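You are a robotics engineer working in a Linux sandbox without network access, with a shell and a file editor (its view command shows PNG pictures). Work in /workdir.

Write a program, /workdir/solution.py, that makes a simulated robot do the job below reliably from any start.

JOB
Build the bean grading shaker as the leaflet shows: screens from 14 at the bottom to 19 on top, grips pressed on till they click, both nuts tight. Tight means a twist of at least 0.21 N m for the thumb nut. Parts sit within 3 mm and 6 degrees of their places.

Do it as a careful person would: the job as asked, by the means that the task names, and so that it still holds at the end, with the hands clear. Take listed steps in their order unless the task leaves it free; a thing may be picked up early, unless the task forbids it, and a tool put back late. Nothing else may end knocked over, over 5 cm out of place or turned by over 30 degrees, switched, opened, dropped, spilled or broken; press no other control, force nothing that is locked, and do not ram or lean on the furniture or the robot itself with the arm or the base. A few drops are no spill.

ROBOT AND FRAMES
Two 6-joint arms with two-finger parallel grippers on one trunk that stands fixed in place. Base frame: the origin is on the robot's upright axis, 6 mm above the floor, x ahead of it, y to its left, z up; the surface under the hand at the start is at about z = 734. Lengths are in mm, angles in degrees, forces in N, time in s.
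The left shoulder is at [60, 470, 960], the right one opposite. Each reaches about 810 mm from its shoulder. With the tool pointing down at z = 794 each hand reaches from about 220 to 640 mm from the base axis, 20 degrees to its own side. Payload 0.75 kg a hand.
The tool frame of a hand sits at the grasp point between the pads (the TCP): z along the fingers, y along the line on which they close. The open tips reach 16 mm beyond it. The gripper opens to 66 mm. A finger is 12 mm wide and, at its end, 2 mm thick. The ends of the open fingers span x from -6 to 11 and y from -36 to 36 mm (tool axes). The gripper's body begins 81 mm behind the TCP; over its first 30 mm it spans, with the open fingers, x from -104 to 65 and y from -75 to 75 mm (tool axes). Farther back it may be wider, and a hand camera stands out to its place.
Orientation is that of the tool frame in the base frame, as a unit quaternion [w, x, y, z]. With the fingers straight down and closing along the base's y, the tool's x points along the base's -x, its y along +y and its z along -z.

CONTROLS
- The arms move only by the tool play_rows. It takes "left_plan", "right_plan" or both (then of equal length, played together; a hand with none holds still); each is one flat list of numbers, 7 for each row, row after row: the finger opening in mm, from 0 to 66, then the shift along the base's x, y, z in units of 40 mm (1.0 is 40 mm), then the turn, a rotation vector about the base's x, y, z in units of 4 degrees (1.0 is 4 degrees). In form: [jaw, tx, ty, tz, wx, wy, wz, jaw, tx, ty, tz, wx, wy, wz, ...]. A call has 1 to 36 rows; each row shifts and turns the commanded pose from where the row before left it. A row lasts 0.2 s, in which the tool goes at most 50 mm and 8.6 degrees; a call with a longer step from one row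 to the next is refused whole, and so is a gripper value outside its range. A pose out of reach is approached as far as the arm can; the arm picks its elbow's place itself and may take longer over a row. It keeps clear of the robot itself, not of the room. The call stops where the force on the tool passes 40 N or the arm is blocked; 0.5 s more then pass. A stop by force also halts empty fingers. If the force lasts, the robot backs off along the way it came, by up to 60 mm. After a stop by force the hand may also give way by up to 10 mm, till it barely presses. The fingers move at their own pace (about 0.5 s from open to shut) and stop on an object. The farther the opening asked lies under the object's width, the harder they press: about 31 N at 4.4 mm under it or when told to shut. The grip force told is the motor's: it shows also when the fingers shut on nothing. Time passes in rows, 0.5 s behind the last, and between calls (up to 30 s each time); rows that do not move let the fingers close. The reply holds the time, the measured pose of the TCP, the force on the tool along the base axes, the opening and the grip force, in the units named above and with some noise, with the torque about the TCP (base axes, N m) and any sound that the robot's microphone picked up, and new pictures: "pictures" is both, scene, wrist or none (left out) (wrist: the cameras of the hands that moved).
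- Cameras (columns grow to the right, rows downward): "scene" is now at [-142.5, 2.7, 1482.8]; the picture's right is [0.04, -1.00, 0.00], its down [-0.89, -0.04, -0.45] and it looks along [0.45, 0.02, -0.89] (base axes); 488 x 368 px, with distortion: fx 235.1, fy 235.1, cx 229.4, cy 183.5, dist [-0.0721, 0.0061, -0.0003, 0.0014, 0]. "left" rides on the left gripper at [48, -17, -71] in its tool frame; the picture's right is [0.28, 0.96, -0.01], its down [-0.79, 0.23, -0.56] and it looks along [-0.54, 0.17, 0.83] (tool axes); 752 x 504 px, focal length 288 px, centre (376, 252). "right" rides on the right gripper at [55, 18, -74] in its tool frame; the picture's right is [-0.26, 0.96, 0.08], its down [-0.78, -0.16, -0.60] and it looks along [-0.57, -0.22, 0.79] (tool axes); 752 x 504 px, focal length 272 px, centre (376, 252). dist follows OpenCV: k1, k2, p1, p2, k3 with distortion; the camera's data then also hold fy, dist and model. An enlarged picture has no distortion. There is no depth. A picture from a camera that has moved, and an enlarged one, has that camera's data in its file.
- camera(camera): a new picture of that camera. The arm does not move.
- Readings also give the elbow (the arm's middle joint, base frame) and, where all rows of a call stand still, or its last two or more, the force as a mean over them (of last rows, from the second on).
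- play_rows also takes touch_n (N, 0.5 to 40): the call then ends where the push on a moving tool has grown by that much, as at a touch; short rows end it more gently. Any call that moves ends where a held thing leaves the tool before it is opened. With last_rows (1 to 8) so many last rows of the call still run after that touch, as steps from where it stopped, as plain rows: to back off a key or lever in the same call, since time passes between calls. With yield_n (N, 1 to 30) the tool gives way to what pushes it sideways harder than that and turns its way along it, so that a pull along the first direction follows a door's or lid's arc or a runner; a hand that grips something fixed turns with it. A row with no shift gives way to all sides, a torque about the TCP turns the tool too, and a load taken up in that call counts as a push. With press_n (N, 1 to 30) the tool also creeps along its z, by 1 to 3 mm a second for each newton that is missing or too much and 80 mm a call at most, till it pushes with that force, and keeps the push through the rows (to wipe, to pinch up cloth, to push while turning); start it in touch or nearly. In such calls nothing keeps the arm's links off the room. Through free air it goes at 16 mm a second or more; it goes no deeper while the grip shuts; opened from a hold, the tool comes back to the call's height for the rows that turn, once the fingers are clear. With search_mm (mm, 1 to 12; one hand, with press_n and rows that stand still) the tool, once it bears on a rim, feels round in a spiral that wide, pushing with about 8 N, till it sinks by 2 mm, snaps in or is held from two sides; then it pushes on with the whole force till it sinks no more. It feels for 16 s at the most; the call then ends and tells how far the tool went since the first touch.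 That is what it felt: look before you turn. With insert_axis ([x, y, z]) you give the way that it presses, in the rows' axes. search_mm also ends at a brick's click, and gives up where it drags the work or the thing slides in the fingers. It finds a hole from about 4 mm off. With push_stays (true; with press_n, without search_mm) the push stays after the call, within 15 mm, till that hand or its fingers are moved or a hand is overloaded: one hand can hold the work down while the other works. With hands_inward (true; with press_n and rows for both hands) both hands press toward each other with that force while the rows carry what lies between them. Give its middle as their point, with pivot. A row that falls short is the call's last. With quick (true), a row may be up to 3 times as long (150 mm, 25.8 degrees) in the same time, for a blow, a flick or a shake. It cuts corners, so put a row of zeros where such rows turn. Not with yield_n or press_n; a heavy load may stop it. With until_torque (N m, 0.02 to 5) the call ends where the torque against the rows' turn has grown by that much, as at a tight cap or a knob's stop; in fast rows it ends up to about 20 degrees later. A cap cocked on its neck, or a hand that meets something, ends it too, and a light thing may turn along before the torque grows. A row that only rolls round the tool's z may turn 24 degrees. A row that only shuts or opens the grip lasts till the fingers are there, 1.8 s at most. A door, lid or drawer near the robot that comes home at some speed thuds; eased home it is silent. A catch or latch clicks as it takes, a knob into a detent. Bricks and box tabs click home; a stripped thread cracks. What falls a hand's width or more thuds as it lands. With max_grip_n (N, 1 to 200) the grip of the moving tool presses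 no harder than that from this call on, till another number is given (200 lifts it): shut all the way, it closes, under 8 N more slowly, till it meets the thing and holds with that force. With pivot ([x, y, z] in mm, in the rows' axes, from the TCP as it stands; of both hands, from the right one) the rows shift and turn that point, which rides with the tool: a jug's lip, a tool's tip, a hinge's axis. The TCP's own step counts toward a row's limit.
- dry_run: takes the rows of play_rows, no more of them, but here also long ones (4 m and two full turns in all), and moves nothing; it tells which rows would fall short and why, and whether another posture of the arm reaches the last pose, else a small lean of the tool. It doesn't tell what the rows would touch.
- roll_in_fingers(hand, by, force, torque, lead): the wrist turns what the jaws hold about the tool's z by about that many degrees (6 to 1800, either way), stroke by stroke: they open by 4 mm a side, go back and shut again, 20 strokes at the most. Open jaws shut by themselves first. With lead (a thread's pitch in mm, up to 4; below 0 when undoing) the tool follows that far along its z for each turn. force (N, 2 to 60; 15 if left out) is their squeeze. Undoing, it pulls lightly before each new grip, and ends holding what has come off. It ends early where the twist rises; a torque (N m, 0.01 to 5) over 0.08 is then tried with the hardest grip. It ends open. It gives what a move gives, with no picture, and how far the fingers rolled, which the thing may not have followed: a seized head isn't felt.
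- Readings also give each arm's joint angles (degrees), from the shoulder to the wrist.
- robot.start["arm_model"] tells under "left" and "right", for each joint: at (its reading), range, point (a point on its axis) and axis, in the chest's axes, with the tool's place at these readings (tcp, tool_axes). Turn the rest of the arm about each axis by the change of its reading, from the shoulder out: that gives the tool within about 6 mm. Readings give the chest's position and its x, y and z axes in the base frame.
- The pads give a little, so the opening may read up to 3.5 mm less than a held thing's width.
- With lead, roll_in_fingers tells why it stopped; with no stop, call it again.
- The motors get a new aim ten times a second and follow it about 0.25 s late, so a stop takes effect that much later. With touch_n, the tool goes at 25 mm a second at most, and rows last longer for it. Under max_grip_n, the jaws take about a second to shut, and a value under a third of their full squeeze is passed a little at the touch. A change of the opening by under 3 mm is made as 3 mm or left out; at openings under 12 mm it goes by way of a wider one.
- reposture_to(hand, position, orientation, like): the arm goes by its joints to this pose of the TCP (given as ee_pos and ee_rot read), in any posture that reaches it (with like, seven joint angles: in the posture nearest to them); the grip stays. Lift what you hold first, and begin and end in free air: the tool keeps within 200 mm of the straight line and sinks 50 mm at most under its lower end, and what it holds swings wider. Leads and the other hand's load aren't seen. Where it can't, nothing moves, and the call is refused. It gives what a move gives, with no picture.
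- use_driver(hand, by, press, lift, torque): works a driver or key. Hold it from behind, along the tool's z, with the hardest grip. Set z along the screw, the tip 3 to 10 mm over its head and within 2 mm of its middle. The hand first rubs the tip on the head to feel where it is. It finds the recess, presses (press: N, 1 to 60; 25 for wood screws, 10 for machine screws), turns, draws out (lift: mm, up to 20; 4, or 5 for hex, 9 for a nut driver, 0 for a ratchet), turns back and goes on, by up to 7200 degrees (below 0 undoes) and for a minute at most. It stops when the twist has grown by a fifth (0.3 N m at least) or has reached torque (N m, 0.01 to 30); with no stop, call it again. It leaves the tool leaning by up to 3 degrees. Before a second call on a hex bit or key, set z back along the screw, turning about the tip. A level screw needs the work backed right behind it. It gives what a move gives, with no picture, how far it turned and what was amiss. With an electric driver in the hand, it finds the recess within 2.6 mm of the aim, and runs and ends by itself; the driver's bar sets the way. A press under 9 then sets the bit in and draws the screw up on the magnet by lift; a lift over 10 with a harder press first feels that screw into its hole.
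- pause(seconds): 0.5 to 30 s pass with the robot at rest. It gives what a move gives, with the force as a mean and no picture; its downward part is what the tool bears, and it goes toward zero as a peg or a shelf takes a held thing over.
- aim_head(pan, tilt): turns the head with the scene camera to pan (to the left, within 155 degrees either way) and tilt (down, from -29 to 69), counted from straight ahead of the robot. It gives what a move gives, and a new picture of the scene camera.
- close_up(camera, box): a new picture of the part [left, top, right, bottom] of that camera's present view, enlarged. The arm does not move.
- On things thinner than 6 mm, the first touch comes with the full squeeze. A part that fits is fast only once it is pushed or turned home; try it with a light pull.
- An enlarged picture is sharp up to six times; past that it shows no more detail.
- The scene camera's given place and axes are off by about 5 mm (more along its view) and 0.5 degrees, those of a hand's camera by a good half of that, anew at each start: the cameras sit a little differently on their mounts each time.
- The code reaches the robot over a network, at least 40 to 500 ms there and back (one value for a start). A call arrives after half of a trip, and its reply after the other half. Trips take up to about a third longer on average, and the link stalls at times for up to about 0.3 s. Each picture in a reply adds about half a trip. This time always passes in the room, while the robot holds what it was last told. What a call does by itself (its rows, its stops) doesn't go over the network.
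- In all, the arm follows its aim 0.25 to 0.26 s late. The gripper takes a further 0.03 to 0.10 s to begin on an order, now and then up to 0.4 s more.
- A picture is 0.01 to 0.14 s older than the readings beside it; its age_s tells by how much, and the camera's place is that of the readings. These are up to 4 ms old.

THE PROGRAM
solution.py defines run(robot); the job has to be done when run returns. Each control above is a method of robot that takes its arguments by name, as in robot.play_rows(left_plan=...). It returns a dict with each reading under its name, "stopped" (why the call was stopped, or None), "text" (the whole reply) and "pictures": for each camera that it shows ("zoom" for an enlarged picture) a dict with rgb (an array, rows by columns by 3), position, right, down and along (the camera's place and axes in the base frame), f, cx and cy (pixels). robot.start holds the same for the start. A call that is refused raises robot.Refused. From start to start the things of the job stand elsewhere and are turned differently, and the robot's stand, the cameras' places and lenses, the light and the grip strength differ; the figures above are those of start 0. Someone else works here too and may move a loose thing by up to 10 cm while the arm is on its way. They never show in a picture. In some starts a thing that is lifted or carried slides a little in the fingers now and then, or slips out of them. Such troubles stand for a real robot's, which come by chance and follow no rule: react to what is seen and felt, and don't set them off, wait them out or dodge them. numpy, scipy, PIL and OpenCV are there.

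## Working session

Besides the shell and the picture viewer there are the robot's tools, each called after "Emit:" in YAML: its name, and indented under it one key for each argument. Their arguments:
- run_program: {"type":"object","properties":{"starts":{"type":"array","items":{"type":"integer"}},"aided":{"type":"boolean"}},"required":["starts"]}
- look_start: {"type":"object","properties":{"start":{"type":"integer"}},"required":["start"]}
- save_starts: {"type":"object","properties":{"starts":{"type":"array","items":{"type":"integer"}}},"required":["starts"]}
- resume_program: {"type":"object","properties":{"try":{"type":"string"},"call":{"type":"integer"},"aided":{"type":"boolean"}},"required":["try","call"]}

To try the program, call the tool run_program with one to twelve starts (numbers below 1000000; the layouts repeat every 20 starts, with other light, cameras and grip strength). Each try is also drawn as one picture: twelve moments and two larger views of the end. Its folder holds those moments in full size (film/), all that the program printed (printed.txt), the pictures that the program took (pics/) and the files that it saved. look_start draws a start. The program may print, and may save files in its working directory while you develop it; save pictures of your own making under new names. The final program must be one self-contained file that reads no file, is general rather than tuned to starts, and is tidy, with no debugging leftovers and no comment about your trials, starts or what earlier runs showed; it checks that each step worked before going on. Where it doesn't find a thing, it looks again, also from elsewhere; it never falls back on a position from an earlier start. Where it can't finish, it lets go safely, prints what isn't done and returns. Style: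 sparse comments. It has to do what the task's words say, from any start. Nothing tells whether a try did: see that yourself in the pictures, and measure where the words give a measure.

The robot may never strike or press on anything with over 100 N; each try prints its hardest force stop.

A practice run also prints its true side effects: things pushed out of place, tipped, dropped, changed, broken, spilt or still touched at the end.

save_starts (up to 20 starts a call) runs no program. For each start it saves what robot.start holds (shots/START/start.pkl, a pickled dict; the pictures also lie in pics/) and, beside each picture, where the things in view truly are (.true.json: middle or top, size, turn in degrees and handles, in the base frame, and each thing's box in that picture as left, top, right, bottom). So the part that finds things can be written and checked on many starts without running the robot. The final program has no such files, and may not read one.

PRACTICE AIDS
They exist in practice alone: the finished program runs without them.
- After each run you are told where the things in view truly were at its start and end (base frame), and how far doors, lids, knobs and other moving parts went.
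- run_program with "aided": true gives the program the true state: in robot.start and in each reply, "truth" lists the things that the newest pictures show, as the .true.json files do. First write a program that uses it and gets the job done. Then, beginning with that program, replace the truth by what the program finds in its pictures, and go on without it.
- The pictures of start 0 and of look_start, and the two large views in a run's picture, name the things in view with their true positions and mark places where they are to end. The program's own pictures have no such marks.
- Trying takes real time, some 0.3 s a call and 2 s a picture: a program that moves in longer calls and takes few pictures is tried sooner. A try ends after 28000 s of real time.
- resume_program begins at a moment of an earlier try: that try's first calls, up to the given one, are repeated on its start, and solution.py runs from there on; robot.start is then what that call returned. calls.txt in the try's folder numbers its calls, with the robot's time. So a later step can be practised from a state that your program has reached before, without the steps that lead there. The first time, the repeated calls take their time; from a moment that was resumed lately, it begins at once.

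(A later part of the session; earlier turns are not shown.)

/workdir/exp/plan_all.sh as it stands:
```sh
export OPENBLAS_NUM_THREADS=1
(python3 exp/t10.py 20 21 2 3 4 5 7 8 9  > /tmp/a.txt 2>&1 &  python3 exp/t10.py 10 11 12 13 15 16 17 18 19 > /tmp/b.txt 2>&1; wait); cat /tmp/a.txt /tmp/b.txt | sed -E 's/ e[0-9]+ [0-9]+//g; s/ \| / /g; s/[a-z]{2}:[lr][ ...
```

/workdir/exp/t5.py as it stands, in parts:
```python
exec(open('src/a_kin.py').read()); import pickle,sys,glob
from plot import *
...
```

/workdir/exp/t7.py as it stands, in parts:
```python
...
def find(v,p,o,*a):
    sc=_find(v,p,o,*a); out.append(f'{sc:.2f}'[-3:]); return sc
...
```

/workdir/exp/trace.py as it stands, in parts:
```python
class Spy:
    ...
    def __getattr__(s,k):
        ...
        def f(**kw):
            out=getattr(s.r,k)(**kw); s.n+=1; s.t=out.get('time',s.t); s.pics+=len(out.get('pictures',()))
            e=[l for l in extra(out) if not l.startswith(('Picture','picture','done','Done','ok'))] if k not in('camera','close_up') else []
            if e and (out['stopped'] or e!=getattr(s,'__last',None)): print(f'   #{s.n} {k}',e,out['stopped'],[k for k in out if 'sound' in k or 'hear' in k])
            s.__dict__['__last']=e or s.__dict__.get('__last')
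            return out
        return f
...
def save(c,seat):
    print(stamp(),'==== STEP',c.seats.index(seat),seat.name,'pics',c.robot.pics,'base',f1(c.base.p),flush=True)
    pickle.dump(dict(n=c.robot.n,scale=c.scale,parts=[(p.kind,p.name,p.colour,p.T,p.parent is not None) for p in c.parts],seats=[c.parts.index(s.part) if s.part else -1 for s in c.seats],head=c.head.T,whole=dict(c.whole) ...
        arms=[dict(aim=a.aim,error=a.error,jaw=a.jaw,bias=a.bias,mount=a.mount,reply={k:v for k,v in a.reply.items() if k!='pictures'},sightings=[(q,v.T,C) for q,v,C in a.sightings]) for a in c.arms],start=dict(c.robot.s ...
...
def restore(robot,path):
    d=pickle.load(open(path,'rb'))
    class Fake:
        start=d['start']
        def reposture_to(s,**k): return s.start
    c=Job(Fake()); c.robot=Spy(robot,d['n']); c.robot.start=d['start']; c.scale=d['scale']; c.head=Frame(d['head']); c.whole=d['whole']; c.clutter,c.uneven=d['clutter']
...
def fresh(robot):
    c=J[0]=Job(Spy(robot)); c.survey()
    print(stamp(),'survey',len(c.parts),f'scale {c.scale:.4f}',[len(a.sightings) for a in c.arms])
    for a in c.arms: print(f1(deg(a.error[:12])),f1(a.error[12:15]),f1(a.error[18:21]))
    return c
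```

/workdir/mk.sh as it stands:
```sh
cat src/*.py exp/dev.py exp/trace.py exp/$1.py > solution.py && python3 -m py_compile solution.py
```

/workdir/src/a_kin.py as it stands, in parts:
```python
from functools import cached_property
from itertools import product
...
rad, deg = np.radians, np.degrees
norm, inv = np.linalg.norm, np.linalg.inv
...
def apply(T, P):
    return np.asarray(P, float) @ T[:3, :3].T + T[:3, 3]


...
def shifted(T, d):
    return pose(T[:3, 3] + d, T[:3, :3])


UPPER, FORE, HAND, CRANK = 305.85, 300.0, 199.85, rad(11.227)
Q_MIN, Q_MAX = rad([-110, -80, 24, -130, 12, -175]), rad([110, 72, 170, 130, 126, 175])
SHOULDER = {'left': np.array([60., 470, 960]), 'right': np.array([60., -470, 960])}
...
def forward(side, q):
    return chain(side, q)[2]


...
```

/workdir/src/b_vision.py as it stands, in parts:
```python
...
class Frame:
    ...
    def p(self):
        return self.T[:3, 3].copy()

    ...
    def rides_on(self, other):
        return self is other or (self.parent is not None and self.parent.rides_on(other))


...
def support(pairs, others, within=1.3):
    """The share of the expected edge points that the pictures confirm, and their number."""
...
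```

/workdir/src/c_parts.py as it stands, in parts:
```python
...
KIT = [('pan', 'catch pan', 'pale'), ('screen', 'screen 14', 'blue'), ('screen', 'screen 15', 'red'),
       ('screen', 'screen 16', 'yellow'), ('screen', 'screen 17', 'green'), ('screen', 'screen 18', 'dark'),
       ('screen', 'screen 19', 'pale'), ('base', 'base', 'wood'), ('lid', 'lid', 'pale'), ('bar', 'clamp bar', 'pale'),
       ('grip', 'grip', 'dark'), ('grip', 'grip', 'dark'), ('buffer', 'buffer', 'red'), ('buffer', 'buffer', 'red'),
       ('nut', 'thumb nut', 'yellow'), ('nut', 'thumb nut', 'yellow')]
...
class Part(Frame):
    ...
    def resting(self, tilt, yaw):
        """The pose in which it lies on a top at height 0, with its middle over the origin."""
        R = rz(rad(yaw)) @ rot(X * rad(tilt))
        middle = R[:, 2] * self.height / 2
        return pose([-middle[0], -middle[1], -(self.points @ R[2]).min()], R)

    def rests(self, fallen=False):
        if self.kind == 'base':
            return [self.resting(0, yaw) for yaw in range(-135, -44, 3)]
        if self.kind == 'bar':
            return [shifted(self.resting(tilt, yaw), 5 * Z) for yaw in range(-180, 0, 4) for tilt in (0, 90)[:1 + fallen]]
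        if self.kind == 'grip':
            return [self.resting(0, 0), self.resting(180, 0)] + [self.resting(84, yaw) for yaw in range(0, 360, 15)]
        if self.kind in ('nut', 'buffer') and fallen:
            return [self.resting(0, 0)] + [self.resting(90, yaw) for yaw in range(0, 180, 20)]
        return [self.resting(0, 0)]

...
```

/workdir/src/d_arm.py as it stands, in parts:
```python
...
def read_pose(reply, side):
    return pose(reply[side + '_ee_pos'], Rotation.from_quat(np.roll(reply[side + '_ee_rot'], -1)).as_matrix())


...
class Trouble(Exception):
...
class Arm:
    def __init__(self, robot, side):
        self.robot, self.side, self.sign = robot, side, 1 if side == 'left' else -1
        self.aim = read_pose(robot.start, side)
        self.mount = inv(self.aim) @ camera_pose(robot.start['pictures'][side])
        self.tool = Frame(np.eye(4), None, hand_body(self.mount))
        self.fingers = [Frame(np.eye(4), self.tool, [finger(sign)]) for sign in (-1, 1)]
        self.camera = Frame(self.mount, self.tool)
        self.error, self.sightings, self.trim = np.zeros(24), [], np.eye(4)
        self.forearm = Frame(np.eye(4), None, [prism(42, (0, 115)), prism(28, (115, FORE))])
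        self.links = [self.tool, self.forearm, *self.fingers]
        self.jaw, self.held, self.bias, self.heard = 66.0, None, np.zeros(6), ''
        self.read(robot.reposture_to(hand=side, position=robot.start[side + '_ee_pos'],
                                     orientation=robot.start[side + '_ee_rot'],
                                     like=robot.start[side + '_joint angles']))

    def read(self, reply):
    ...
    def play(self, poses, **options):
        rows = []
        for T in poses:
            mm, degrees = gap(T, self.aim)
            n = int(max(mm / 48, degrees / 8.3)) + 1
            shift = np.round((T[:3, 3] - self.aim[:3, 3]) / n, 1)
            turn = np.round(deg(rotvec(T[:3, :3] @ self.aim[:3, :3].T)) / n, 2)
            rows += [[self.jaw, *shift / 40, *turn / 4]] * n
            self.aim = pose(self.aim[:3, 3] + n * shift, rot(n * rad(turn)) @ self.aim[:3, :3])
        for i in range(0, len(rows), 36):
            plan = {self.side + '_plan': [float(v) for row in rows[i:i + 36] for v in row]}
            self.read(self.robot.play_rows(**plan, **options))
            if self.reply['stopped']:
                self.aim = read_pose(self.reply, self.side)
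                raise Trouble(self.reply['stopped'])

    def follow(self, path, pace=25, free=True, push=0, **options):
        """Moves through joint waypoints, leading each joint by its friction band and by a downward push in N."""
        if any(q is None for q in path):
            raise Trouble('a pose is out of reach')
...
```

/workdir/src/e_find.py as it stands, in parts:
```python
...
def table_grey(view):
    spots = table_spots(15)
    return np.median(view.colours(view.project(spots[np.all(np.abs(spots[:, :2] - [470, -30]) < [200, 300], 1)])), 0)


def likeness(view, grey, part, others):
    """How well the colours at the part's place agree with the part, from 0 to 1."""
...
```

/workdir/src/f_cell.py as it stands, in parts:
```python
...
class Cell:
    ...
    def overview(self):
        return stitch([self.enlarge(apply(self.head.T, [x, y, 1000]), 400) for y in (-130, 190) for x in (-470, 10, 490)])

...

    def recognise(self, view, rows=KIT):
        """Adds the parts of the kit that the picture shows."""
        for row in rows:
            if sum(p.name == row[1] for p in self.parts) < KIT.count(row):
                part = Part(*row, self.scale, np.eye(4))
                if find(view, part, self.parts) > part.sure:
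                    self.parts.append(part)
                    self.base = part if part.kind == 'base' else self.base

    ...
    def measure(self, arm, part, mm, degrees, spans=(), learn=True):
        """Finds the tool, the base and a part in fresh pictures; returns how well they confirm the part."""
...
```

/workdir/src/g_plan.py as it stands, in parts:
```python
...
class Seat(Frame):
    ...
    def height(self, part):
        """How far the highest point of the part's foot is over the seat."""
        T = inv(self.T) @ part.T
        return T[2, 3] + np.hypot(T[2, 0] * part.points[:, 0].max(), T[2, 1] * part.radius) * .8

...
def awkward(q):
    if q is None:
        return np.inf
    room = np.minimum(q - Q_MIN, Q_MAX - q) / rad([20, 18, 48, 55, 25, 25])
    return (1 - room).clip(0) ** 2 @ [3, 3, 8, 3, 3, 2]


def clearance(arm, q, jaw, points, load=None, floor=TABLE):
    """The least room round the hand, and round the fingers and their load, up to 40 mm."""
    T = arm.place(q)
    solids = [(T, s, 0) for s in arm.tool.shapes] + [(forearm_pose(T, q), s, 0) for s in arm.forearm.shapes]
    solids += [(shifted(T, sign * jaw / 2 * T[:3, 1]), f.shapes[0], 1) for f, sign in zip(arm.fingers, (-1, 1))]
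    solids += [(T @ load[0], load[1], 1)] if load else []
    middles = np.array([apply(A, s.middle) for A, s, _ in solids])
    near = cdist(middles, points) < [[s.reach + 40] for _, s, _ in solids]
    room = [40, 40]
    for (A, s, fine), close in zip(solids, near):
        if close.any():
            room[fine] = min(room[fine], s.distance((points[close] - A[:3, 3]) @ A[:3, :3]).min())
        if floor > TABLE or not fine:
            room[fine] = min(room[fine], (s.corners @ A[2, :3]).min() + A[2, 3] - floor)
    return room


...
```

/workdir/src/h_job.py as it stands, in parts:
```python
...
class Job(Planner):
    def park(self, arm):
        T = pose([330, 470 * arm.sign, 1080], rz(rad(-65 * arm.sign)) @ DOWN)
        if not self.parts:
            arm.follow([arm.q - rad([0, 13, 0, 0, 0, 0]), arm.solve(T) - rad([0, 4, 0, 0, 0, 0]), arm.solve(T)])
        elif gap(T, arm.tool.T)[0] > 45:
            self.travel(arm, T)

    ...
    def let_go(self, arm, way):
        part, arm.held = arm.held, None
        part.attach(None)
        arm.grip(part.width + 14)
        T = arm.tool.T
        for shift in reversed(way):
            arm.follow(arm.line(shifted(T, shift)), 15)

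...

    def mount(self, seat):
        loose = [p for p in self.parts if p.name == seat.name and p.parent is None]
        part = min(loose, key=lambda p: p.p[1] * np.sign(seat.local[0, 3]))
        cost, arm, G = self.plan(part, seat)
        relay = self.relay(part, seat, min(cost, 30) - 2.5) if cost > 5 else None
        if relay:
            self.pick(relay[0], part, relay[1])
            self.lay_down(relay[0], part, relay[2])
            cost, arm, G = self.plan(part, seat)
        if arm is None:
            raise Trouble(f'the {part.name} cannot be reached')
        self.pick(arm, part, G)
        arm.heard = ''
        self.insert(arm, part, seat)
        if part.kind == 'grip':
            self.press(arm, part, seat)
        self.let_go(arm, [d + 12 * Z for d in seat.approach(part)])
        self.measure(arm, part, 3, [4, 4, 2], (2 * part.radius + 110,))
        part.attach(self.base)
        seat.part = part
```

View /tmp/m.png

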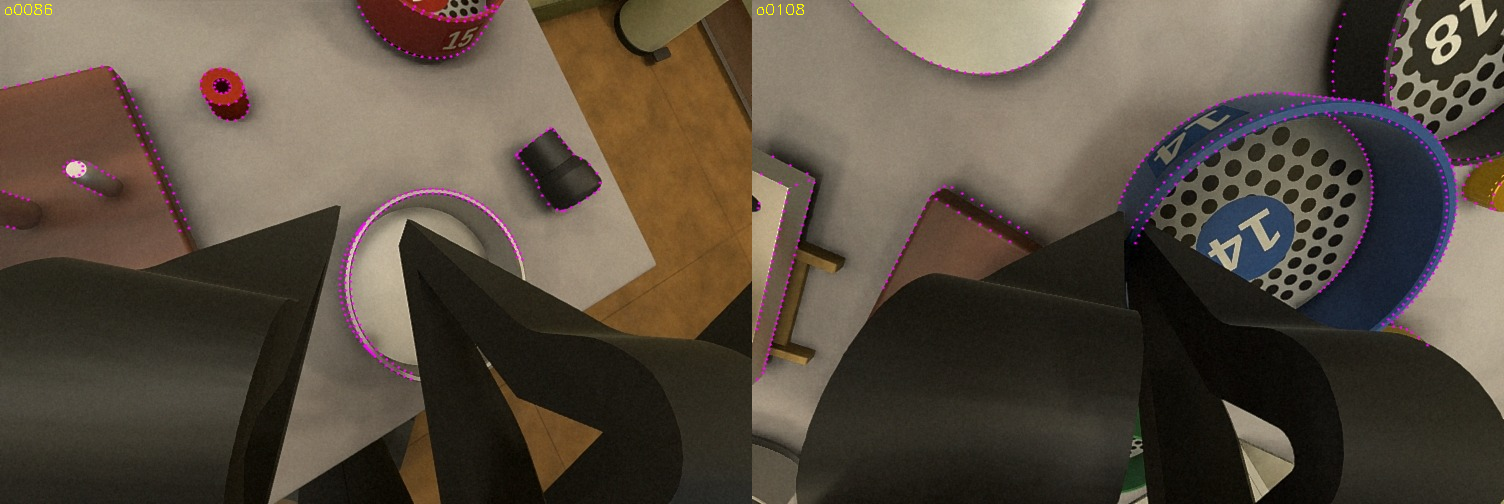

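```bash
cd /workdir && python3 - <<'EOF'
s=open('src/g_plan.py').read()
s=s.replace('''def clearance(arm''','''def body_room(arm, q):
    """How far the hand stays from the robot's deck and from the feet of its arms."""
    x, y, z = apply(forward(arm.side, q), arm.corners).T
    r = np.hypot(x - 60, np.abs(y) - 470)
    return np.min(np.maximum([x - 175, r - 130, r - 100], [z - 865, z - 900, z - 1100]))


def clearance(arm''')
s=s.replace("    room = [40, 40]\n","    room = [min(40, 3 * body_room(arm, q) - 5), 40]\n")
open('src/g_plan.py','w').write(s)
s=open('src/d_arm.py').read()
s=s.replace("""        self.read(robot.reposture_to(hand=side, position=robot.start[side + '_ee_pos'],
                                     orientation=robot.start[side + '_ee_rot'],
                                     like=robot.start[side + '_joint angles']))
""","""        self.corners = np.vstack([s.corners for link in (self.tool, *self.fingers) for s in link.shapes])
        self.read(robot.start)
        self.sync()

    def sync(self):
        \"\"\"Makes the commanded pose the measured one.\"\"\"
        self.aim = read_pose(self.reply, self.side)
        position, orientation, like = (self.reply[self.side + key] for key in ('_ee_pos', '_ee_rot', '_joint angles'))
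        with suppress(self.robot.Refused):
            self.read(self.robot.reposture_to(hand=self.side, position=position, orientation=orientation, like=like))
""")
s=s.replace("""        self.aim = read_pose(robot.start, side)
        self.mount = inv(self.aim) @""","""        self.mount = inv(read_pose(robot.start, side)) @""")
s=s.replace("""                raise Trouble(self.reply['stopped'])
""","""                raise Trouble(self.reply['stopped'])
            if 'out of reach' in self.reply['text']:
                self.sync()
                raise Trouble(f'the {self.side} arm fell short')
""")
open('src/d_arm.py','w').write(s)
s=open('src/a_kin.py').read()
s=s.replace("from functools","from contextlib import suppress\nfrom functools").replace("72, 170, 130","72, 160, 130")
open('src/a_kin.py','w').write(s)
s=open('src/g_plan.py').read()
s=s.replace("room = np.minimum(q - Q_MIN, Q_MAX - q) / rad([20, 18, 48, 55, 25, 25])","room = np.minimum((q - Q_MIN) / rad([20, 20, 48, 55, 25, 25]), (Q_MAX - q) / rad([20, 18, 20, 55, 25, 25]))")
open('src/g_plan.py','w').write(s)
for f in ('exp/t10.py','exp/t7.py'):
    s=open(f).read(); s=s.replace("class Fake:\n","class Fake:\n    Refused=KeyError\n"); open(f,'w').write(s)
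s=open('exp/trace.py').read(); s=s.replace("        start=d['start']\n","        start=d['start']; Refused=KeyError\n")
s=s.replace("""            if e and (out['stopped'] or e!=getattr(s,'__last',None)): print(f'   #{s.n} {k}',e,out['stopped'],[k for k in out if 'sound' in k or 'hear' in k])
            s.__dict__['__last']=e or s.__dict__.get('__last')
""","""            if e: print(f'   #{s.n} {k}',e,*([[out.get(a+b) for b in ('_gripper_width','_finger_force','_ee_pos')] for a in SHOULDER if a+'_plan' in kw] if out['stopped'] else []))
""")
open('exp/trace.py','w').write(s)

s=open('src/f_cell.py').read()
s=s.replace("""    def recognise(self, view, rows=KIT):""","""    def recognise(self, view, rows=KIT, fallen=False):""").replace("if find(view, part, self.parts) > part.sure:","if find(view, part, self.parts, fallen) > part.sure:")
open('src/f_cell.py','w').write(s)
s=open('src/c_parts.py').read()
s=s.replace("[shifted(self.resting(tilt, yaw), 5 * Z) for yaw in range(-180, 0, 4) for tilt in (0, 90)[:1 + fallen]]","[shifted(self.resting(0, yaw), 5 * Z) for yaw in range(-180, 0, 4)]")
open('src/c_parts.py','w').write(s)
s=open('src/h_job.py').read()
s=s.replace("    def mount(self, seat):\n","    def bring(self, seat):\n")
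s=s.replace("""        self.measure(arm, part, 3, [4, 4, 2], (2 * part.radius + 110,))
""","""        if self.measure(arm, part, 3, [4, 4, 2], (2 * part.radius + 110,)) < .5 or seat.height(part) > 2.5:
            raise Trouble(f'the {part.name} does not sit right')
""")
s+='''
    def review(self):
        """Looks at the whole table again and finds what has moved."""
        for arm in self.arms:
            self.park(arm)
        view = self.overview()
        grey = table_grey(view)
        for part in [p for p in self.parts if not p.rides_on(self.base)]:
            share, count = support([(view, part)], self.parts, 1.8)
            if count > 15 and min(share, likeness(view, grey, part, self.parts) + .2) < .6:
                self.parts.remove(part)
        self.recognise(view, KIT, True)

    def recover(self):
        for arm in self.arms:
            if arm.held:
                self.let_go(arm, [30 * Z])
        self.review()

    def mount(self, seat):
        for _ in range(5):
            try:
                return self.bring(seat)
            except Trouble as trouble:
                print('TROUBLE', trouble)
                self.recover()
        raise Trouble(f'the {seat.name} could not be mounted')
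'''
open('src/h_job.py','w').write(s)
EOF
cat > exp/e8.py <<'EOF'
def run(robot):
    c=fresh(robot)
    for seat in c.seats[:13]: c.mount(seat)
    save(c,c.seats[13])
EOF
cat > exp/sum.sh <<'EOF'
for d in "$@"; do echo "== $d"; grep -E "STEP|TROUBLE|PICK|play_rows|Error|Trouble|settle .*" $d/printed.txt | grep -v "settle" | sed -E 's/ w[0-9]+ / /; s/; the commanded pose is now the measured one//; s/ pics.*//; s/==== //' | cut -c1-200 | awk '/STEP/{printf "\n"} {printf "%s ; ", $0}'; echo; done
EOF
sh mk.sh e8; sh exp/plan_all.sh
```

```text
20 gr:l+52 5.4 [inf r>506,-466] . . sc:l+52 5.7 . sc:r-40 4.6 . sc:l+52 4.4 . . ba:r-40 4.8 . . . . 16s 6s 6386
21 . [inf r>376,-378] . . . . . . . . . . . . . . 10s 3s 3380
2 [8 l>334,417] . [inf r>339,-310] . . . . . . . . . . . . . . 13s 4s 5878
3 [9 l>439,427] . . . . . . . . . . . . . . . 11s 6s 5772
4 . . . sc:l+52 5.6 . . . sc:l+56 5.9 . . . . . . . 16s 6s 6559
5 . . . . . . . . . . ba:r-40 4.0 . . . . 9s 3s 2215
7 . [8 r>345,-297] . . . . . . . . . . . . . . 11s 4s 4784
8 . gri:NONE . . . . . . . . . . . . . 11s 3s 1490
9 . [inf r>441,-407] . . sc:l-48 4.2 . sc:l+56 4.1 . . . . . . . . . 11s 3s 4386
10 . gri:NONE . . . . . . . . [7 r>396,-208] . . . . . 14s 3s 5087
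11 . [inf r>307,-511] . . [8 l>354,16] . . sc:r+64 7.6 . [7 l>452,58] . . . . bu:l+48 6.8 . . . 25s 5s 5755
12 gri:NONE gr:r+60 4.6 . [6 l>354,142] . . [7 l>396,128] . . sc:l+56 5.5 . . ba:l+52 5.3 buf:NONE . . . 25s 2s 3722
13 . . . . . . . . . . . . . . . 8s 4s 3316
15 . gri:NONE . . . . sc:l-48 5.8 . . . ba:l-44 5.1 . . . . 17s 6s 6030
16 . . . . . . . . . . [7 l>368,226] . . . . . 12s 5s 6230
17 gri:NONE . . [5 l>326,30] . . sc:l+56 4.9 . sc:l+56 4.2 . . . . . . . 18s 4s 5857
18 [inf l>395,302] . gr:r+52 4.8 . . . . . . . . ba:l+52 4.6 . . . . 10s 3s 4070
19 [inf l>462,331] . [inf r>418,-398] . . . . sc:l+48 4.7 . . . . ba:l+52 6.2 . . . . 15s 3s 5638
```

Emit:
run_program:
  starts: [21,7,13,20]
  aided: true

```text
start 21: the program ran to its end; ended at 1009 s after 553 calls; force stops 0; side effects: none; picture: runs/019_start21/film.png
truly, at the start (base frame, mm): catch pan middle [358.0, -210.0, 747.0], turned -59.0 degrees; blue grading screen middle [548.0, 178.0, 747.0], turned -112.0 degrees; red grading screen middle [521.0, -380.0, 747.0], turned -34.0 degrees; yellow grading screen middle [598.0, 74.0, 747.0], turned -91.0 degrees; green grading screen middle [577.0, -87.0, 747.0], turned 79.0 degrees; black grading screen middle [427.0, 285.0, 747.0], turned -80.0 degrees; white grading screen middle [506.0, -251.0, 747.0], turned -117.0 degrees; shaker lid middle [310.0, 224.0, 745.0], turned -103.0 degrees; clamp bar middle [324.0, -58.0, 745.0], turned 98.0 degrees; rubber buffer middle [561.0, 361.0, 738.0], turned -115.0 degrees; rubber buffer middle [642.0, -202.0, 738.0], turned -4.0 degrees; thumb nut middle [468.0, 153.0, 738.0], turned -22.0 degrees; shaker grip middle [306.0, 340.0, 745.0], turned 112.0 degrees; thumb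 nut middle [648.0, -322.0, 738.0], turned 26.0 degrees; shaker grip middle [318.0, -370.0, 745.0], turned 30.0 degrees; wooden ribs middle [323.0, -40.0, 734.0], turned -80.0 degrees
truly, at the end (base frame, mm): catch pan middle [426.0, -27.0, 765.0], turned 21.0 degrees; blue grading screen middle [426.0, -27.0, 791.0], turned -29.0 degrees; red grading screen middle [425.0, -27.0, 817.0], turned -19.0 degrees; yellow grading screen middle [426.0, -26.0, 843.0], turned -46.0 degrees; green grading screen middle [427.0, -26.0, 869.0], turned 25.0 degrees; black grading screen middle [426.0, -26.0, 895.0], turned 63.0 degrees; white grading screen middle [426.0, -27.0, 921.0], turned -37.0 degrees; shaker lid middle [425.0, -26.0, 945.0], turned 25.0 degrees; clamp bar middle [426.0, -26.0, 968.0], turned 92.0 degrees; rubber buffer middle [423.0, 37.0, 982.0], turned 118.0 degrees; rubber buffer middle [428.0, -90.0, 982.0], turned -21.0 degrees; thumb nut middle [468.0, 153.0, 738.0], turned -22.0 degrees; shaker grip middle [422.0, 70.0, 771.0], turned 63.0 degrees; thumb nut middle [648.0, -322.0, 738.0], turned 26.0 degrees; shaker grip middle [429.0, -123.0, 771.0], turned -116.0 degrees; shaker base middle [426.0, -26.0, 865.0], turned -88.0 degrees
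5 5.0][0.2 -0.5 0.1] F [4 6 14] M [-0.28 0.21 -0.08] t6 -0.01 w 16.4
#507 t952 w1169   see 0.86 tool [0.3 0.4 -0.3][-0.0 -0.0 0.3] part [-0.5 0.9 0.0][3.5 2.1 0.0] base [0.7 0.2] SEAT [-0.2 1.7 24.0] [1.6 -3.7]
#511 t956 w1183   see 0.83 tool [-0.3 -0.4 0.9][-0.2 -0.1 -0.3] part [-0.1 -0.1 -0.5][0.4 -0.4 0.0] base [-0.7 -0.1] SEAT [-0.1 -0.4 32.4] [-0.6 -0.4]
#513 t961 w1187   settle 2 [-0.2 -0.0 -0.9][0.0 0.0 -0.2] q [53 20 73 -20 69 -145] b [-0.0 0.0 -0.1 0.1 -0.0 0.1]
#514 t962 w1192   push 0 miss [1.0 0.3 2.6][0.2 -0.3 -0.2] F [3 4 6] M [-0.18 0.08 -0.08] t6 0.00 w 16.8
#515 t964 w1203   push 0 miss [1.0 0.1 3.2][0.3 -0.4 -0.2] F [4 4 6] M [-0.17 0.15 -0.04] t6 -0.02 w 19.2
#516 t966 w1214   push 0 miss [2.4 0.0 9.1][0.6 -0.9 -0.3] F [4 4 16] M [-0.12 0.23 -0.17] t6 0.12 w 19.2
#519 t966 w1224   see 0.77 tool [-0.0 0.7 -0.5][-0.3 -0.2 0.3] part [0.5 -0.4 -0.4][-2.2 0.3 -0.0] base [1.5 0.2] SEAT [1.6 0.2 9.6] [-0.8 1.8]
#523 t970 w1242   see 0.88 tool [0.3 -0.5 -0.1][0.4 0.3 -0.2] part [-0.1 -0.7 0.8][-2.9 -0.7 0.0] base [-1.3 -0.2] SEAT [1.8 -0.6 29.1] [-0.4 2.7]
#525 t975 w1246   settle 2 [-0.2 -0.3 -0.1][0.2 0.1 -0.0] q [52 18 77 -17 63 -146] b [0.0 -0.1 -0.0 0.1 -0.0 -0.0]
#526 t977 w1249   push 0 miss [0.1 0.2 4.4][0.4 -0.3 0.0] F [2 4 11] M [-0.26 0.22 -0.09] t6 0.01 w 19.2
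#529 t977 w1259   see 0.89 tool [-0.0 0.4 -0.5][0.1 -0.2 0.0] part [-0.0 0.0 0.0][0.2 0.9 -0.0] base [0.0 0.1] SEAT [0.1 0.7 23.2] [0.5 -0.7]
#533 t980 w1271   see 0.91 tool [-0.6 -0.6 0.6][-0.1 0.0 -0.1] part [0.0 0.0 -0.0][0.3 -0.0 0.0] base [-0.2 -0.1] SEAT [-0.4 0.3 30.0] [-0.0 -0.2]
#541 t993 w1282   settle 8 [0.4 0.5 0.1][0.2 -0.1 0.1] q [52 18 77 -18 63 -145] b [-0.0 -0.1 0.1 0.1 0.0 -0.1]
#542 t994 w1285   push 0 miss [0.7 -0.3 0.7][0.1 -0.3 0.1] F [-2 -2 1] M [0.21 -0.21 0.07] t6 -0.00 w 19.2
#543 t996 w1294   push 0 miss [0.9 -0.8 2.4][-0.0 -0.2 -0.1] F [3 3 6] M [-0.21 0.19 -0.08] t6 0.01 w 19.2
#544 t998 w1303   push 0 miss [0.8 -1.0 2.8][-0.0 -0.3 -0.1] F [3 3 6] M [-0.17 0.18 -0.08] t6 0.02 w 19.2
#545 t999 w1311   push 0 miss [1.0 -0.7 2.4][-0.1 -0.3 -0.2] F [4 3 7] M [-0.19 0.15 -0.09] t6 0.02 w 19.2
#548 t999 w1321   see 0.98 tool [-0.6 0.5 -1.0][-0.2 -0.4 0.3] part [-0.0 -0.1 -0.0][-0.2 -0.1 -0.0] base [-0.2 -0.0] SEAT [0.7 -0.5 -1.5] [-0.8 0.5]
#553 t1008 w1337   see 0.99 tool [0.6 0.1 1.0][-0.0 0.3 -0.5] part [-0.7 0.3 -0.9][1.1 0.7 0.0] base [0.0 0.1] SEAT [0.1 -0.3 -2.4] [-0.1 -0.6]
#553 t1008 w1337 ==== STEP 13 thumb nut pics 182 base [434.8 -23.5 738.0]

start 7: the program crashed; ended at 992 s after 708 calls; force stops 0; side effects: cs cap3 tipped; cs cap5 tipped; sc buffer1 on the floor; cs cap5 was pushed out of place; cs cap3 was pushed out of place; cs cap5 was dropped, not set down; picture: runs/019_start7/film.png
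truly, at the start (base frame, mm): catch pan middle [288.0, -174.0, 749.0], turned -90.0 degrees; blue grading screen middle [497.0, 228.0, 749.0], turned -119.0 degrees; red grading screen middle [454.0, -285.0, 749.0], turned -100.0 degrees; yellow grading screen middle [690.0, 180.0, 749.0], turned 173.0 degrees; green grading screen middle [554.0, 19.0, 749.0], turned -87.0 degrees; black grading screen middle [535.0, 341.0, 749.0], turned -106.0 degrees; white grading screen middle [553.0, -193.0, 749.0], turned -104.0 degrees; shaker lid middle [355.0, 267.0, 747.0], turned -81.0 degrees; clamp bar middle [308.0, 62.0, 745.0], turned -95.0 degrees; rubber buffer middle [617.0, 391.0, 739.0], turned 98.0 degrees; rubber buffer middle [438.0, -133.0, 739.0], turned -173.0 degrees; thumb nut middle [627.0, 321.0, 739.0], turned 121.0 degrees; shaker grip middle [429.0, 351.0, 746.0], turned -163.0 degrees; thumb nut middle [563.0, -306.0, 739.0], turned 128.0 degrees; shaker grip middle [302.0, -294.0, 746.0], turned 3.0 degrees; shaker base middle [423.0, 39.0, 875.0], turned -97.0 degrees
truly, at the end (base frame, mm): catch pan middle [423.0, 38.0, 768.0], turned -15.0 degrees; blue grading screen middle [423.0, 38.0, 795.0], turned -73.0 degrees; red grading screen middle [423.0, 39.0, 823.0], turned -32.0 degrees; yellow grading screen middle [424.0, 39.0, 851.0], turned -167.0 degrees; green grading screen middle [425.0, 39.0, 878.0], turned -3.0 degrees; black grading screen middle [424.0, 39.0, 906.0], turned -142.0 degrees; white grading screen middle [424.0, 38.0, 934.0], turned -169.0 degrees; shaker lid middle [423.0, 39.0, 959.0], turned 71.0 degrees; clamp bar middle [423.0, 39.0, 983.0], turned -97.0 degrees; rubber buffer middle [438.0, -133.0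, 739.0], turned -173.0 degrees; thumb nut middle [627.0, 321.0, 739.0], turned 121.0 degrees; shaker grip middle [436.0, 141.0, 774.0], turned 94.0 degrees; thumb nut middle [563.0, -306.0, 739.0], turned 128.0 degrees; shaker grip middle [411.0, -63.0, 774.0], turned -95.0 degrees; stirring paddle middle [365.0, 505.0, 755.0], turned -102.0 degrees; stirring paddle middle [437.0, 458.0, 755.0], turned -46.0 degrees
 w 16.8
#652 t937 w1195   see 0.58 tool [0.3 0.0 0.2][-0.0 -0.1 -0.1] part [-0.1 -0.2 -0.0][-2.5 -2.0 -0.0] base [0.1 -0.2] SEAT [0.4 -0.2 28.1] [-2.4 3.5]
#656 t940 w1208   see 0.53 tool [0.1 -0.5 -0.2][0.0 0.3 0.1] part [0.1 0.1 -0.0][1.4 1.8 0.0] base [0.0 -0.0] SEAT [0.2 0.2 30.7] [2.0 -1.6]
#659 t946 w1213   settle 3 [-0.2 0.2 0.8][-0.0 -0.2 0.2] q [-21 37 80 -87 95 -74] b [-0.0 0.2 -0.1 0.4 0.1 0.0]
#660 t947 w1216   push 0 miss [-0.1 0.2 7.1][-0.8 -0.4 0.3] F [2 0 9] M [0.17 -0.05 0.19] t6 -0.03 w 16.8
#663 t947 w1220   see 0.61 tool [-0.2 0.2 0.0][0.1 -0.2 -0.1] part [-2.5 -1.8 -0.0][-9.9 7.5 -0.1] base [0.0 -0.0] SEAT [-2.7 -1.5 28.0] [6.8 10.6]
#667 t951 w1235   see 0.55 tool [0.0 0.5 0.4][0.1 0.0 -0.1] part [-0.3 -0.1 0.6][-2.8 2.2 0.0] base [-0.1 0.1] SEAT [0.4 0.0 30.6] [2.4 2.6]
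#675 t962 w1262   settle 8 [0.0 0.2 1.5][-0.3 0.1 -0.1] q [-21 33 76 -74 90 -79] b [-0.1 0.3 0.2 0.8 0.1 -0.1]
#676 t963 w1266   push 0 miss [0.0 0.3 8.1][-1.2 0.2 0.1] F [7 -0 11] M [-0.08 0.15 -0.36] t6 -0.01 w 16.8
#679 t963 w1270   see 0.51 tool [-0.3 -0.2 -0.1][0.0 -0.1 0.1] part [-2.9 -1.5 -4.4][3.9 -1.8 0.0] base [-0.1 -0.0] SEAT [-3.1 -1.5 24.5] [-1.7 -2.7]
#684 t967 w1283   see 0.52 tool [0.1 0.1 -0.3][0.0 0.0 0.0] part [-0.3 -0.2 -0.2][0.7 1.1 0.0] base [-0.1 0.0] SEAT [-0.9 0.3 29.0] [1.4 -1.1]
#688 t974 w1289   settle 4 [0.1 0.0 -0.3][-0.1 -0.0 -0.0] q [-21 34 76 -77 91 -76] b [0.0 0.1 -0.0 0.5 0.0 -0.0]
#689 t975 w1291   push 0 miss [-0.1 -0.1 3.3][-0.4 -0.4 -0.3] F [3 -1 6] M [0.01 0.10 -0.22] t6 -0.05 w 16.8
#690 t976 w1295   push 0 miss [-0.1 0.1 12.0][-1.3 -0.6 -0.1] F [2 0 11] M [-0.08 0.14 -0.25] t6 -0.04 w 16.8
#693 t976 w1300   see 0.54 tool [-0.3 -0.3 0.2][-0.1 -0.0 -0.0] part [-0.2 -0.2 -0.2][-0.0 0.8 -0.0] base [-0.0 -0.1] SEAT [-0.4 -0.6 24.0] [0.2 1.4]
TROUBLE the buffer does not go on
   #694 play_rows ['heard: thud']
TROUBLE the buffer cannot be reached
Traceback (most recent call last):
  File "solution.py", line 1561, in run
    for seat in c.seats[:13]: c.mount(seat)
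                              ~~~~~~~^^^^^^
  File "solution.py", line 1502, in new
    out=old(self,*a,**k)
  File "solution.py", line 1471, in mount
    raise Trouble(f'the {seat.name} could not be mounted')
<run_path>.Trouble: the buffer could not be mounted

start 13: the program ran to its end; ended at 912 s after 583 calls; force stops 0; side effects: none; picture: runs/019_start13/film.png
truly, at the start (base frame, mm): catch pan middle [316.0, 133.0, 763.0], turned -94.0 degrees; blue grading screen middle [503.0, 130.0, 763.0], turned -88.0 degrees; red grading screen middle [530.0, -398.0, 763.0], turned -176.0 degrees; yellow grading screen middle [640.0, 134.0, 763.0], turned 106.0 degrees; green grading screen middle [614.0, -130.0, 763.0], turned -58.0 degrees; black grading screen middle [403.0, 277.0, 763.0], turned -105.0 degrees; white grading screen middle [574.0, -253.0, 763.0], turned -67.0 degrees; shaker lid middle [379.0, -314.0, 761.0], turned -80.0 degrees; clamp bar middle [309.0, -98.0, 757.0], turned 97.0 degrees; rubber buffer middle [554.0, 343.0, 754.0], turned -18.0 degrees; rubber buffer middle [687.0, -315.0, 754.0], turned 119.0 degrees; thumb nut middle [638.0, 236.0, 754.0], turned -90.0 degrees; shaker grip middle [259.0, 237.0, 761.0], turned 175.0 degrees; thumb nut middle [609.0, -361.0, 754.0], turned -165.0 degrees; shaker grip middle [473.0, -256.0, 761.0], turned 176.0 degrees; wooden ribs middle [336.0, -83.0, 750.0], turned -84.0 degrees
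truly, at the end (base frame, mm): catch pan middle [447.0, -71.0, 782.0], turned -147.0 degrees; blue grading screen middle [447.0, -71.0, 809.0], turned 5.0 degrees; red grading screen middle [448.0, -71.0, 837.0], turned -59.0 degrees; yellow grading screen middle [449.0, -71.0, 864.0], turned 149.0 degrees; green grading screen middle [448.0, -71.0, 892.0], turned -137.0 degrees; black grading screen middle [447.0, -71.0, 919.0], turned 163.0 degrees; white grading screen middle [447.0, -71.0, 946.0], turned -155.0 degrees; shaker lid middle [447.0, -71.0, 972.0], turned 129.0 degrees; clamp bar middle [447.0, -70.0, 995.0], turned -84.0 degrees; rubber buffer middle [439.0, -5.0, 1010.0], turned -125.0 degrees; rubber buffer middle [454.0, -137.0, 1010.0], turned -180.0 degrees; thumb nut middle [638.0, 236.0, 754.0], turned -90.0 degrees; shaker grip middle [436.0, 30.0, 788.0], turned 96.0 degrees; thumb nut middle [609.0, -361.0, 754.0], turned -165.0 degrees; shaker grip middle [457.0, -172.0, 788.0], turned -73.0 degrees; stirring paddle middle [396.0, 449.0, 771.0], turned -40.0 degrees
 27.2] [-1.3 -0.5]
#536 t860 w1065   see 0.75 tool [-0.1 0.4 -0.1][0.1 -0.1 -0.1] part [0.2 0.2 -0.0][0.8 -1.6 -0.1] base [0.1 0.1] SEAT [0.0 0.2 31.7] [-2.1 -1.0]
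#539 t866 w1070   settle 3 [-0.4 -0.0 0.5][0.1 0.1 0.2] q [36 14 76 11 67 148] b [-0.0 0.1 0.0 -0.1 0.0 -0.0]
#540 t867 w1073   push 0 miss [-0.9 -0.0 0.0][0.0 0.1 0.3] F [4 4 6] M [-0.10 0.27 0.04] t6 0.04 w 18.4
#541 t868 w1078   push 0 miss [-0.5 -0.0 1.4][-0.0 -0.2 0.1] F [4 4 8] M [-0.20 0.23 0.08] t6 -0.04 w 18.9
#542 t870 w1084   push 0 miss [0.4 0.4 8.1][0.6 -0.4 -0.1] F [2 2 15] M [-0.09 0.27 0.05] t6 0.03 w 18.9
#545 t870 w1089   see 0.88 tool [-0.5 0.0 0.3][-0.3 -0.1 -0.2] part [0.5 -0.7 -1.3][-3.0 -1.5 -0.0] base [0.3 -0.0] SEAT [0.3 -0.2 9.5] [-1.9 2.8]
#549 t873 w1099   see 0.86 tool [0.3 0.2 -0.1][0.1 0.1 0.1] part [0.1 -0.1 -0.1][-0.8 -0.9 0.0] base [-0.4 -0.0] SEAT [1.2 -0.9 30.2] [-0.8 0.7]
#557 t884 w1109   settle 8 [-0.2 -0.1 0.3][-0.0 0.2 -0.1] q [34 14 77 16 66 146] b [-0.0 0.2 -0.2 -0.0 0.1 -0.0]
#558 t885 w1111   push 0 miss [-0.2 0.5 3.4][0.1 0.1 0.1] F [7 4 4] M [-0.23 0.22 0.06] t6 -0.01 w 19.0
#559 t886 w1114   push 0 miss [1.0 0.2 1.8][0.2 -0.1 0.1] F [3 1 8] M [-0.26 0.26 0.07] t6 -0.01 w 19.0
#560 t888 w1121   push 0 miss [1.7 0.7 8.6][0.5 -0.3 0.0] F [3 0 16] M [-0.22 0.31 0.10] t6 -0.00 w 19.0
#563 t888 w1128   see 0.79 tool [-0.8 -0.1 0.3][-0.2 -0.0 0.1] part [0.3 0.4 3.2][2.9 1.5 -2.3] base [0.2 -0.1] SEAT [1.1 1.2 14.5] [1.1 -3.2]
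#567 t892 w1140   see 0.81 tool [1.0 -0.1 -0.1][0.2 0.0 0.1] part [-0.3 -0.5 -3.3][-2.5 -0.8 -0.0] base [0.1 0.1] SEAT [0.1 -1.5 27.9] [-0.7 2.3]
#571 t898 w1147   settle 4 [0.1 -0.1 -0.7][0.0 0.1 0.2] q [34 14 77 16 66 143] b [0.0 0.1 -0.2 -0.1 -0.1 0.1]
#572 t900 w1149   push 0 miss [-0.2 -0.0 1.6][0.1 -0.1 0.2] F [12 8 5] M [-0.23 0.21 0.08] t6 -0.03 w 19.0
#573 t901 w1150   push 0 miss [0.6 -0.3 0.7][0.3 -0.2 -0.3] F [4 1 6] M [-0.14 0.22 0.13] t6 -0.05 w 19.0
#574 t902 w1153   push 0 miss [0.1 0.5 2.2][0.4 -0.3 0.1] F [-0 -1 4] M [-0.03 -0.12 -0.05] t6 -0.01 w 19.0
#575 t904 w1159   push 0 miss [0.6 0.3 1.3][0.3 -0.1 -0.2] F [2 0 9] M [-0.23 0.29 0.11] t6 -0.02 w 19.0
#578 t904 w1164   see 0.88 tool [0.1 0.6 0.6][-0.5 -0.1 0.1] part [0.2 -0.4 -0.7][-1.9 -1.6 -0.0] base [-0.1 -0.0] SEAT [1.0 0.3 -1.8] [-1.7 2.2]
#583 t911 w1176   see 0.99 tool [-0.5 -0.1 -0.4][0.2 -0.0 -0.0] part [-0.2 -0.2 -0.4][1.7 1.3 -0.0] base [-0.0 -0.1] SEAT [0.7 0.2 -2.2] [-0.4 0.5]
#583 t911 w1176 ==== STEP 13 thumb nut pics 195 base [451.9 -67.5 738.0]

start 20: the program crashed; ended at 943 s after 578 calls; force stops 0; side effects: none; picture: runs/019_start20/film.png
truly, at the start (base frame, mm): catch pan middle [294.0, -318.0, 752.0], turned -164.0 degrees; blue grading screen middle [619.0, 103.0, 752.0], turned -118.0 degrees; red grading screen middle [392.0, -402.0, 752.0], turned -101.0 degrees; yellow grading screen middle [597.0, -71.0, 752.0], turned -127.0 degrees; green grading screen middle [574.0, -216.0, 752.0], turned -89.0 degrees; black grading screen middle [487.0, 224.0, 752.0], turned -119.0 degrees; white grading screen middle [543.0, -340.0, 752.0], turned -98.0 degrees; shaker lid middle [402.0, 89.0, 750.0], turned -110.0 degrees; clamp bar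 middle [362.0, -72.0, 749.0], turned -104.0 degrees; rubber buffer middle [490.0, 97.0, 742.0], turned -22.0 degrees; thumb nut middle [609.0, 256.0, 742.0], turned -86.0 degrees; shaker grip middle [392.0, 248.0, 749.0], turned -11.0 degrees; thumb nut middle [556.0, -497.0, 742.0], turned -180.0 degrees; shaker grip middle [409.0, -496.0, 749.0], turned -127.0 degrees; shaker base middle [453.0, -108.0, 878.0], turned -100.0 degrees; wooden ribs middle [359.0, -69.0, 738.0], turned -97.0 degrees
truly, at the end (base frame, mm): catch pan middle [454.0, -110.0, 771.0], turned -25.0 degrees; blue grading screen middle [454.0, -110.0, 798.0], turned -155.0 degrees; red grading screen middle [453.0, -111.0, 826.0], turned -14.0 degrees; yellow grading screen middle [453.0, -112.0, 854.0], turned 131.0 degrees; green grading screen middle [452.0, -113.0, 882.0], turned -170.0 degrees; black grading screen middle [452.0, -114.0, 910.0], turned -175.0 degrees; white grading screen middle [453.0, -111.0, 941.0], turned -93.0 degrees; shaker lid middle [402.0, 89.0, 750.0], turned -110.0 degrees; clamp bar middle [362.0, -72.0, 749.0], turned -104.0 degrees; rubber buffer middle [490.0, 97.0, 742.0], turned -22.0 degrees; rubber buffer middle [604.0, -433.0, 742.0], turned 111.0 degrees; thumb nut middle [609.0, 256.0, 742.0], turned -86.0 degrees; shaker grip middle [474.0, -7.0, 777.0], turned 90.0 degrees; thumb nut middle [556.0, -497.0, 742.0], turned -180.0 degrees; shaker grip middle [435.0, -210.0, 777.0], turned -117.0 degrees; sweeper brush middle [412.0, 391.0, 755.0], turned -133.0 degrees
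.5 -1.0][-0.1 -0.4 -1.1] base [0.2 0.1] SEAT [3.4 0.7 17.8] [-0.4 -0.2]
#510 t849 w942   settle 8 [0.6 0.8 4.7][0.3 -0.1 0.0] q [44 28 66 3 84 -46] b [0.6 -1.6 3.0 -0.9 -3.0 0.6]
#511 t851 w943   push 0 miss [0.8 0.7 7.0][0.3 -0.4 -0.1] F [4 4 5] M [-0.22 0.35 0.06] t6 -0.03 w 2.4
#513 t851 w945   see 0.91 tool [0.4 -0.2 -0.2][0.1 0.3 -0.0] part [-0.1 0.3 -0.0][-0.5 -0.2 -0.0] base [0.4 -0.0] SEAT [0.8 1.0 9.3] [-0.3 0.1]
#521 t859 w953   see 0.90 tool [0.3 -0.2 0.3][0.1 -0.0 0.0] part [0.0 -0.0 0.0][-0.0 -0.0 -0.0] base [0.0 -0.0] SEAT [1.0 0.6 18.3] [-0.2 -0.2]
#529 t871 w962   settle 8 [0.8 0.6 4.5][0.1 -0.1 0.0] q [44 28 66 4 84 -46] b [0.5 -1.7 3.0 -0.9 -3.0 0.5]
#530 t873 w964   push 0 miss [1.7 1.3 8.5][0.4 -0.3 -0.0] F [3 3 5] M [-0.25 0.30 0.00] t6 0.03 w 2.4
#532 t873 w966   see 0.90 tool [-0.1 0.0 -0.4][-0.0 0.0 -0.0] part [0.0 0.0 -0.0][0.0 0.0 -0.0] base [0.0 0.0] SEAT [1.8 1.5 10.7] [-0.3 -0.3]
#540 t881 w974   see 0.92 tool [0.2 0.1 0.1][0.0 -0.0 -0.0] part [0.0 -0.1 0.1][-0.1 0.0 0.0] base [-0.1 0.0] SEAT [1.6 1.0 18.3] [-0.2 -0.2]
#548 t893 w983   settle 8 [1.4 1.8 5.3][0.3 -0.3 0.0] q [44 27 66 4 83 -46] b [0.6 -1.6 3.0 -0.8 -3.0 0.7]
#549 t894 w984   push 0 miss [0.7 0.9 5.0][0.3 -0.3 -0.1] F [5 5 4] M [-0.26 0.32 -0.01] t6 0.04 w 2.4
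#551 t894 w986   see 0.89 tool [-0.9 -0.2 0.2][0.0 -0.2 -0.0] part [0.1 0.3 -0.0][0.1 0.2 0.3] base [0.2 -0.0] SEAT [0.0 1.1 7.9] [-0.2 -0.5]
TROUBLE the screen 19 does not go on
#560 t903 w997 PICK screen 19 [646.8 -144.9 738.0] right lean -32
#562 t913 w1003   see 0.18 tool [-1.0 -2.3 -1.2][0.2 0.3 -0.4] part [7.1 21.7 0.0][0.0 -0.0 6.2] base [-0.6 -0.5]
TROUBLE the screen 19 is not where it was
#569 t920 w1011 PICK screen 19 [676.8 -151.5 738.0] right lean -44
#571 t932 w1018   see 0.23 tool [-1.9 -0.4 -1.5][0.3 0.1 -0.2] part [21.5 -5.0 0.0][0.0 -0.0 -0.6] base [-1.0 0.8]
TROUBLE the screen 19 is not where it was
Traceback (most recent call last):
  File "solution.py", line 1561, in run
    for seat in c.seats[:13]: c.mount(seat)
                              ~~~~~~~^^^^^^
  File "solution.py", line 1502, in new
    out=old(self,*a,**k)
  File "solution.py", line 1471, in mount
    raise Trouble(f'the {seat.name} could not be mounted')
<run_path>.Trouble: the screen 19 could not be mounted
```

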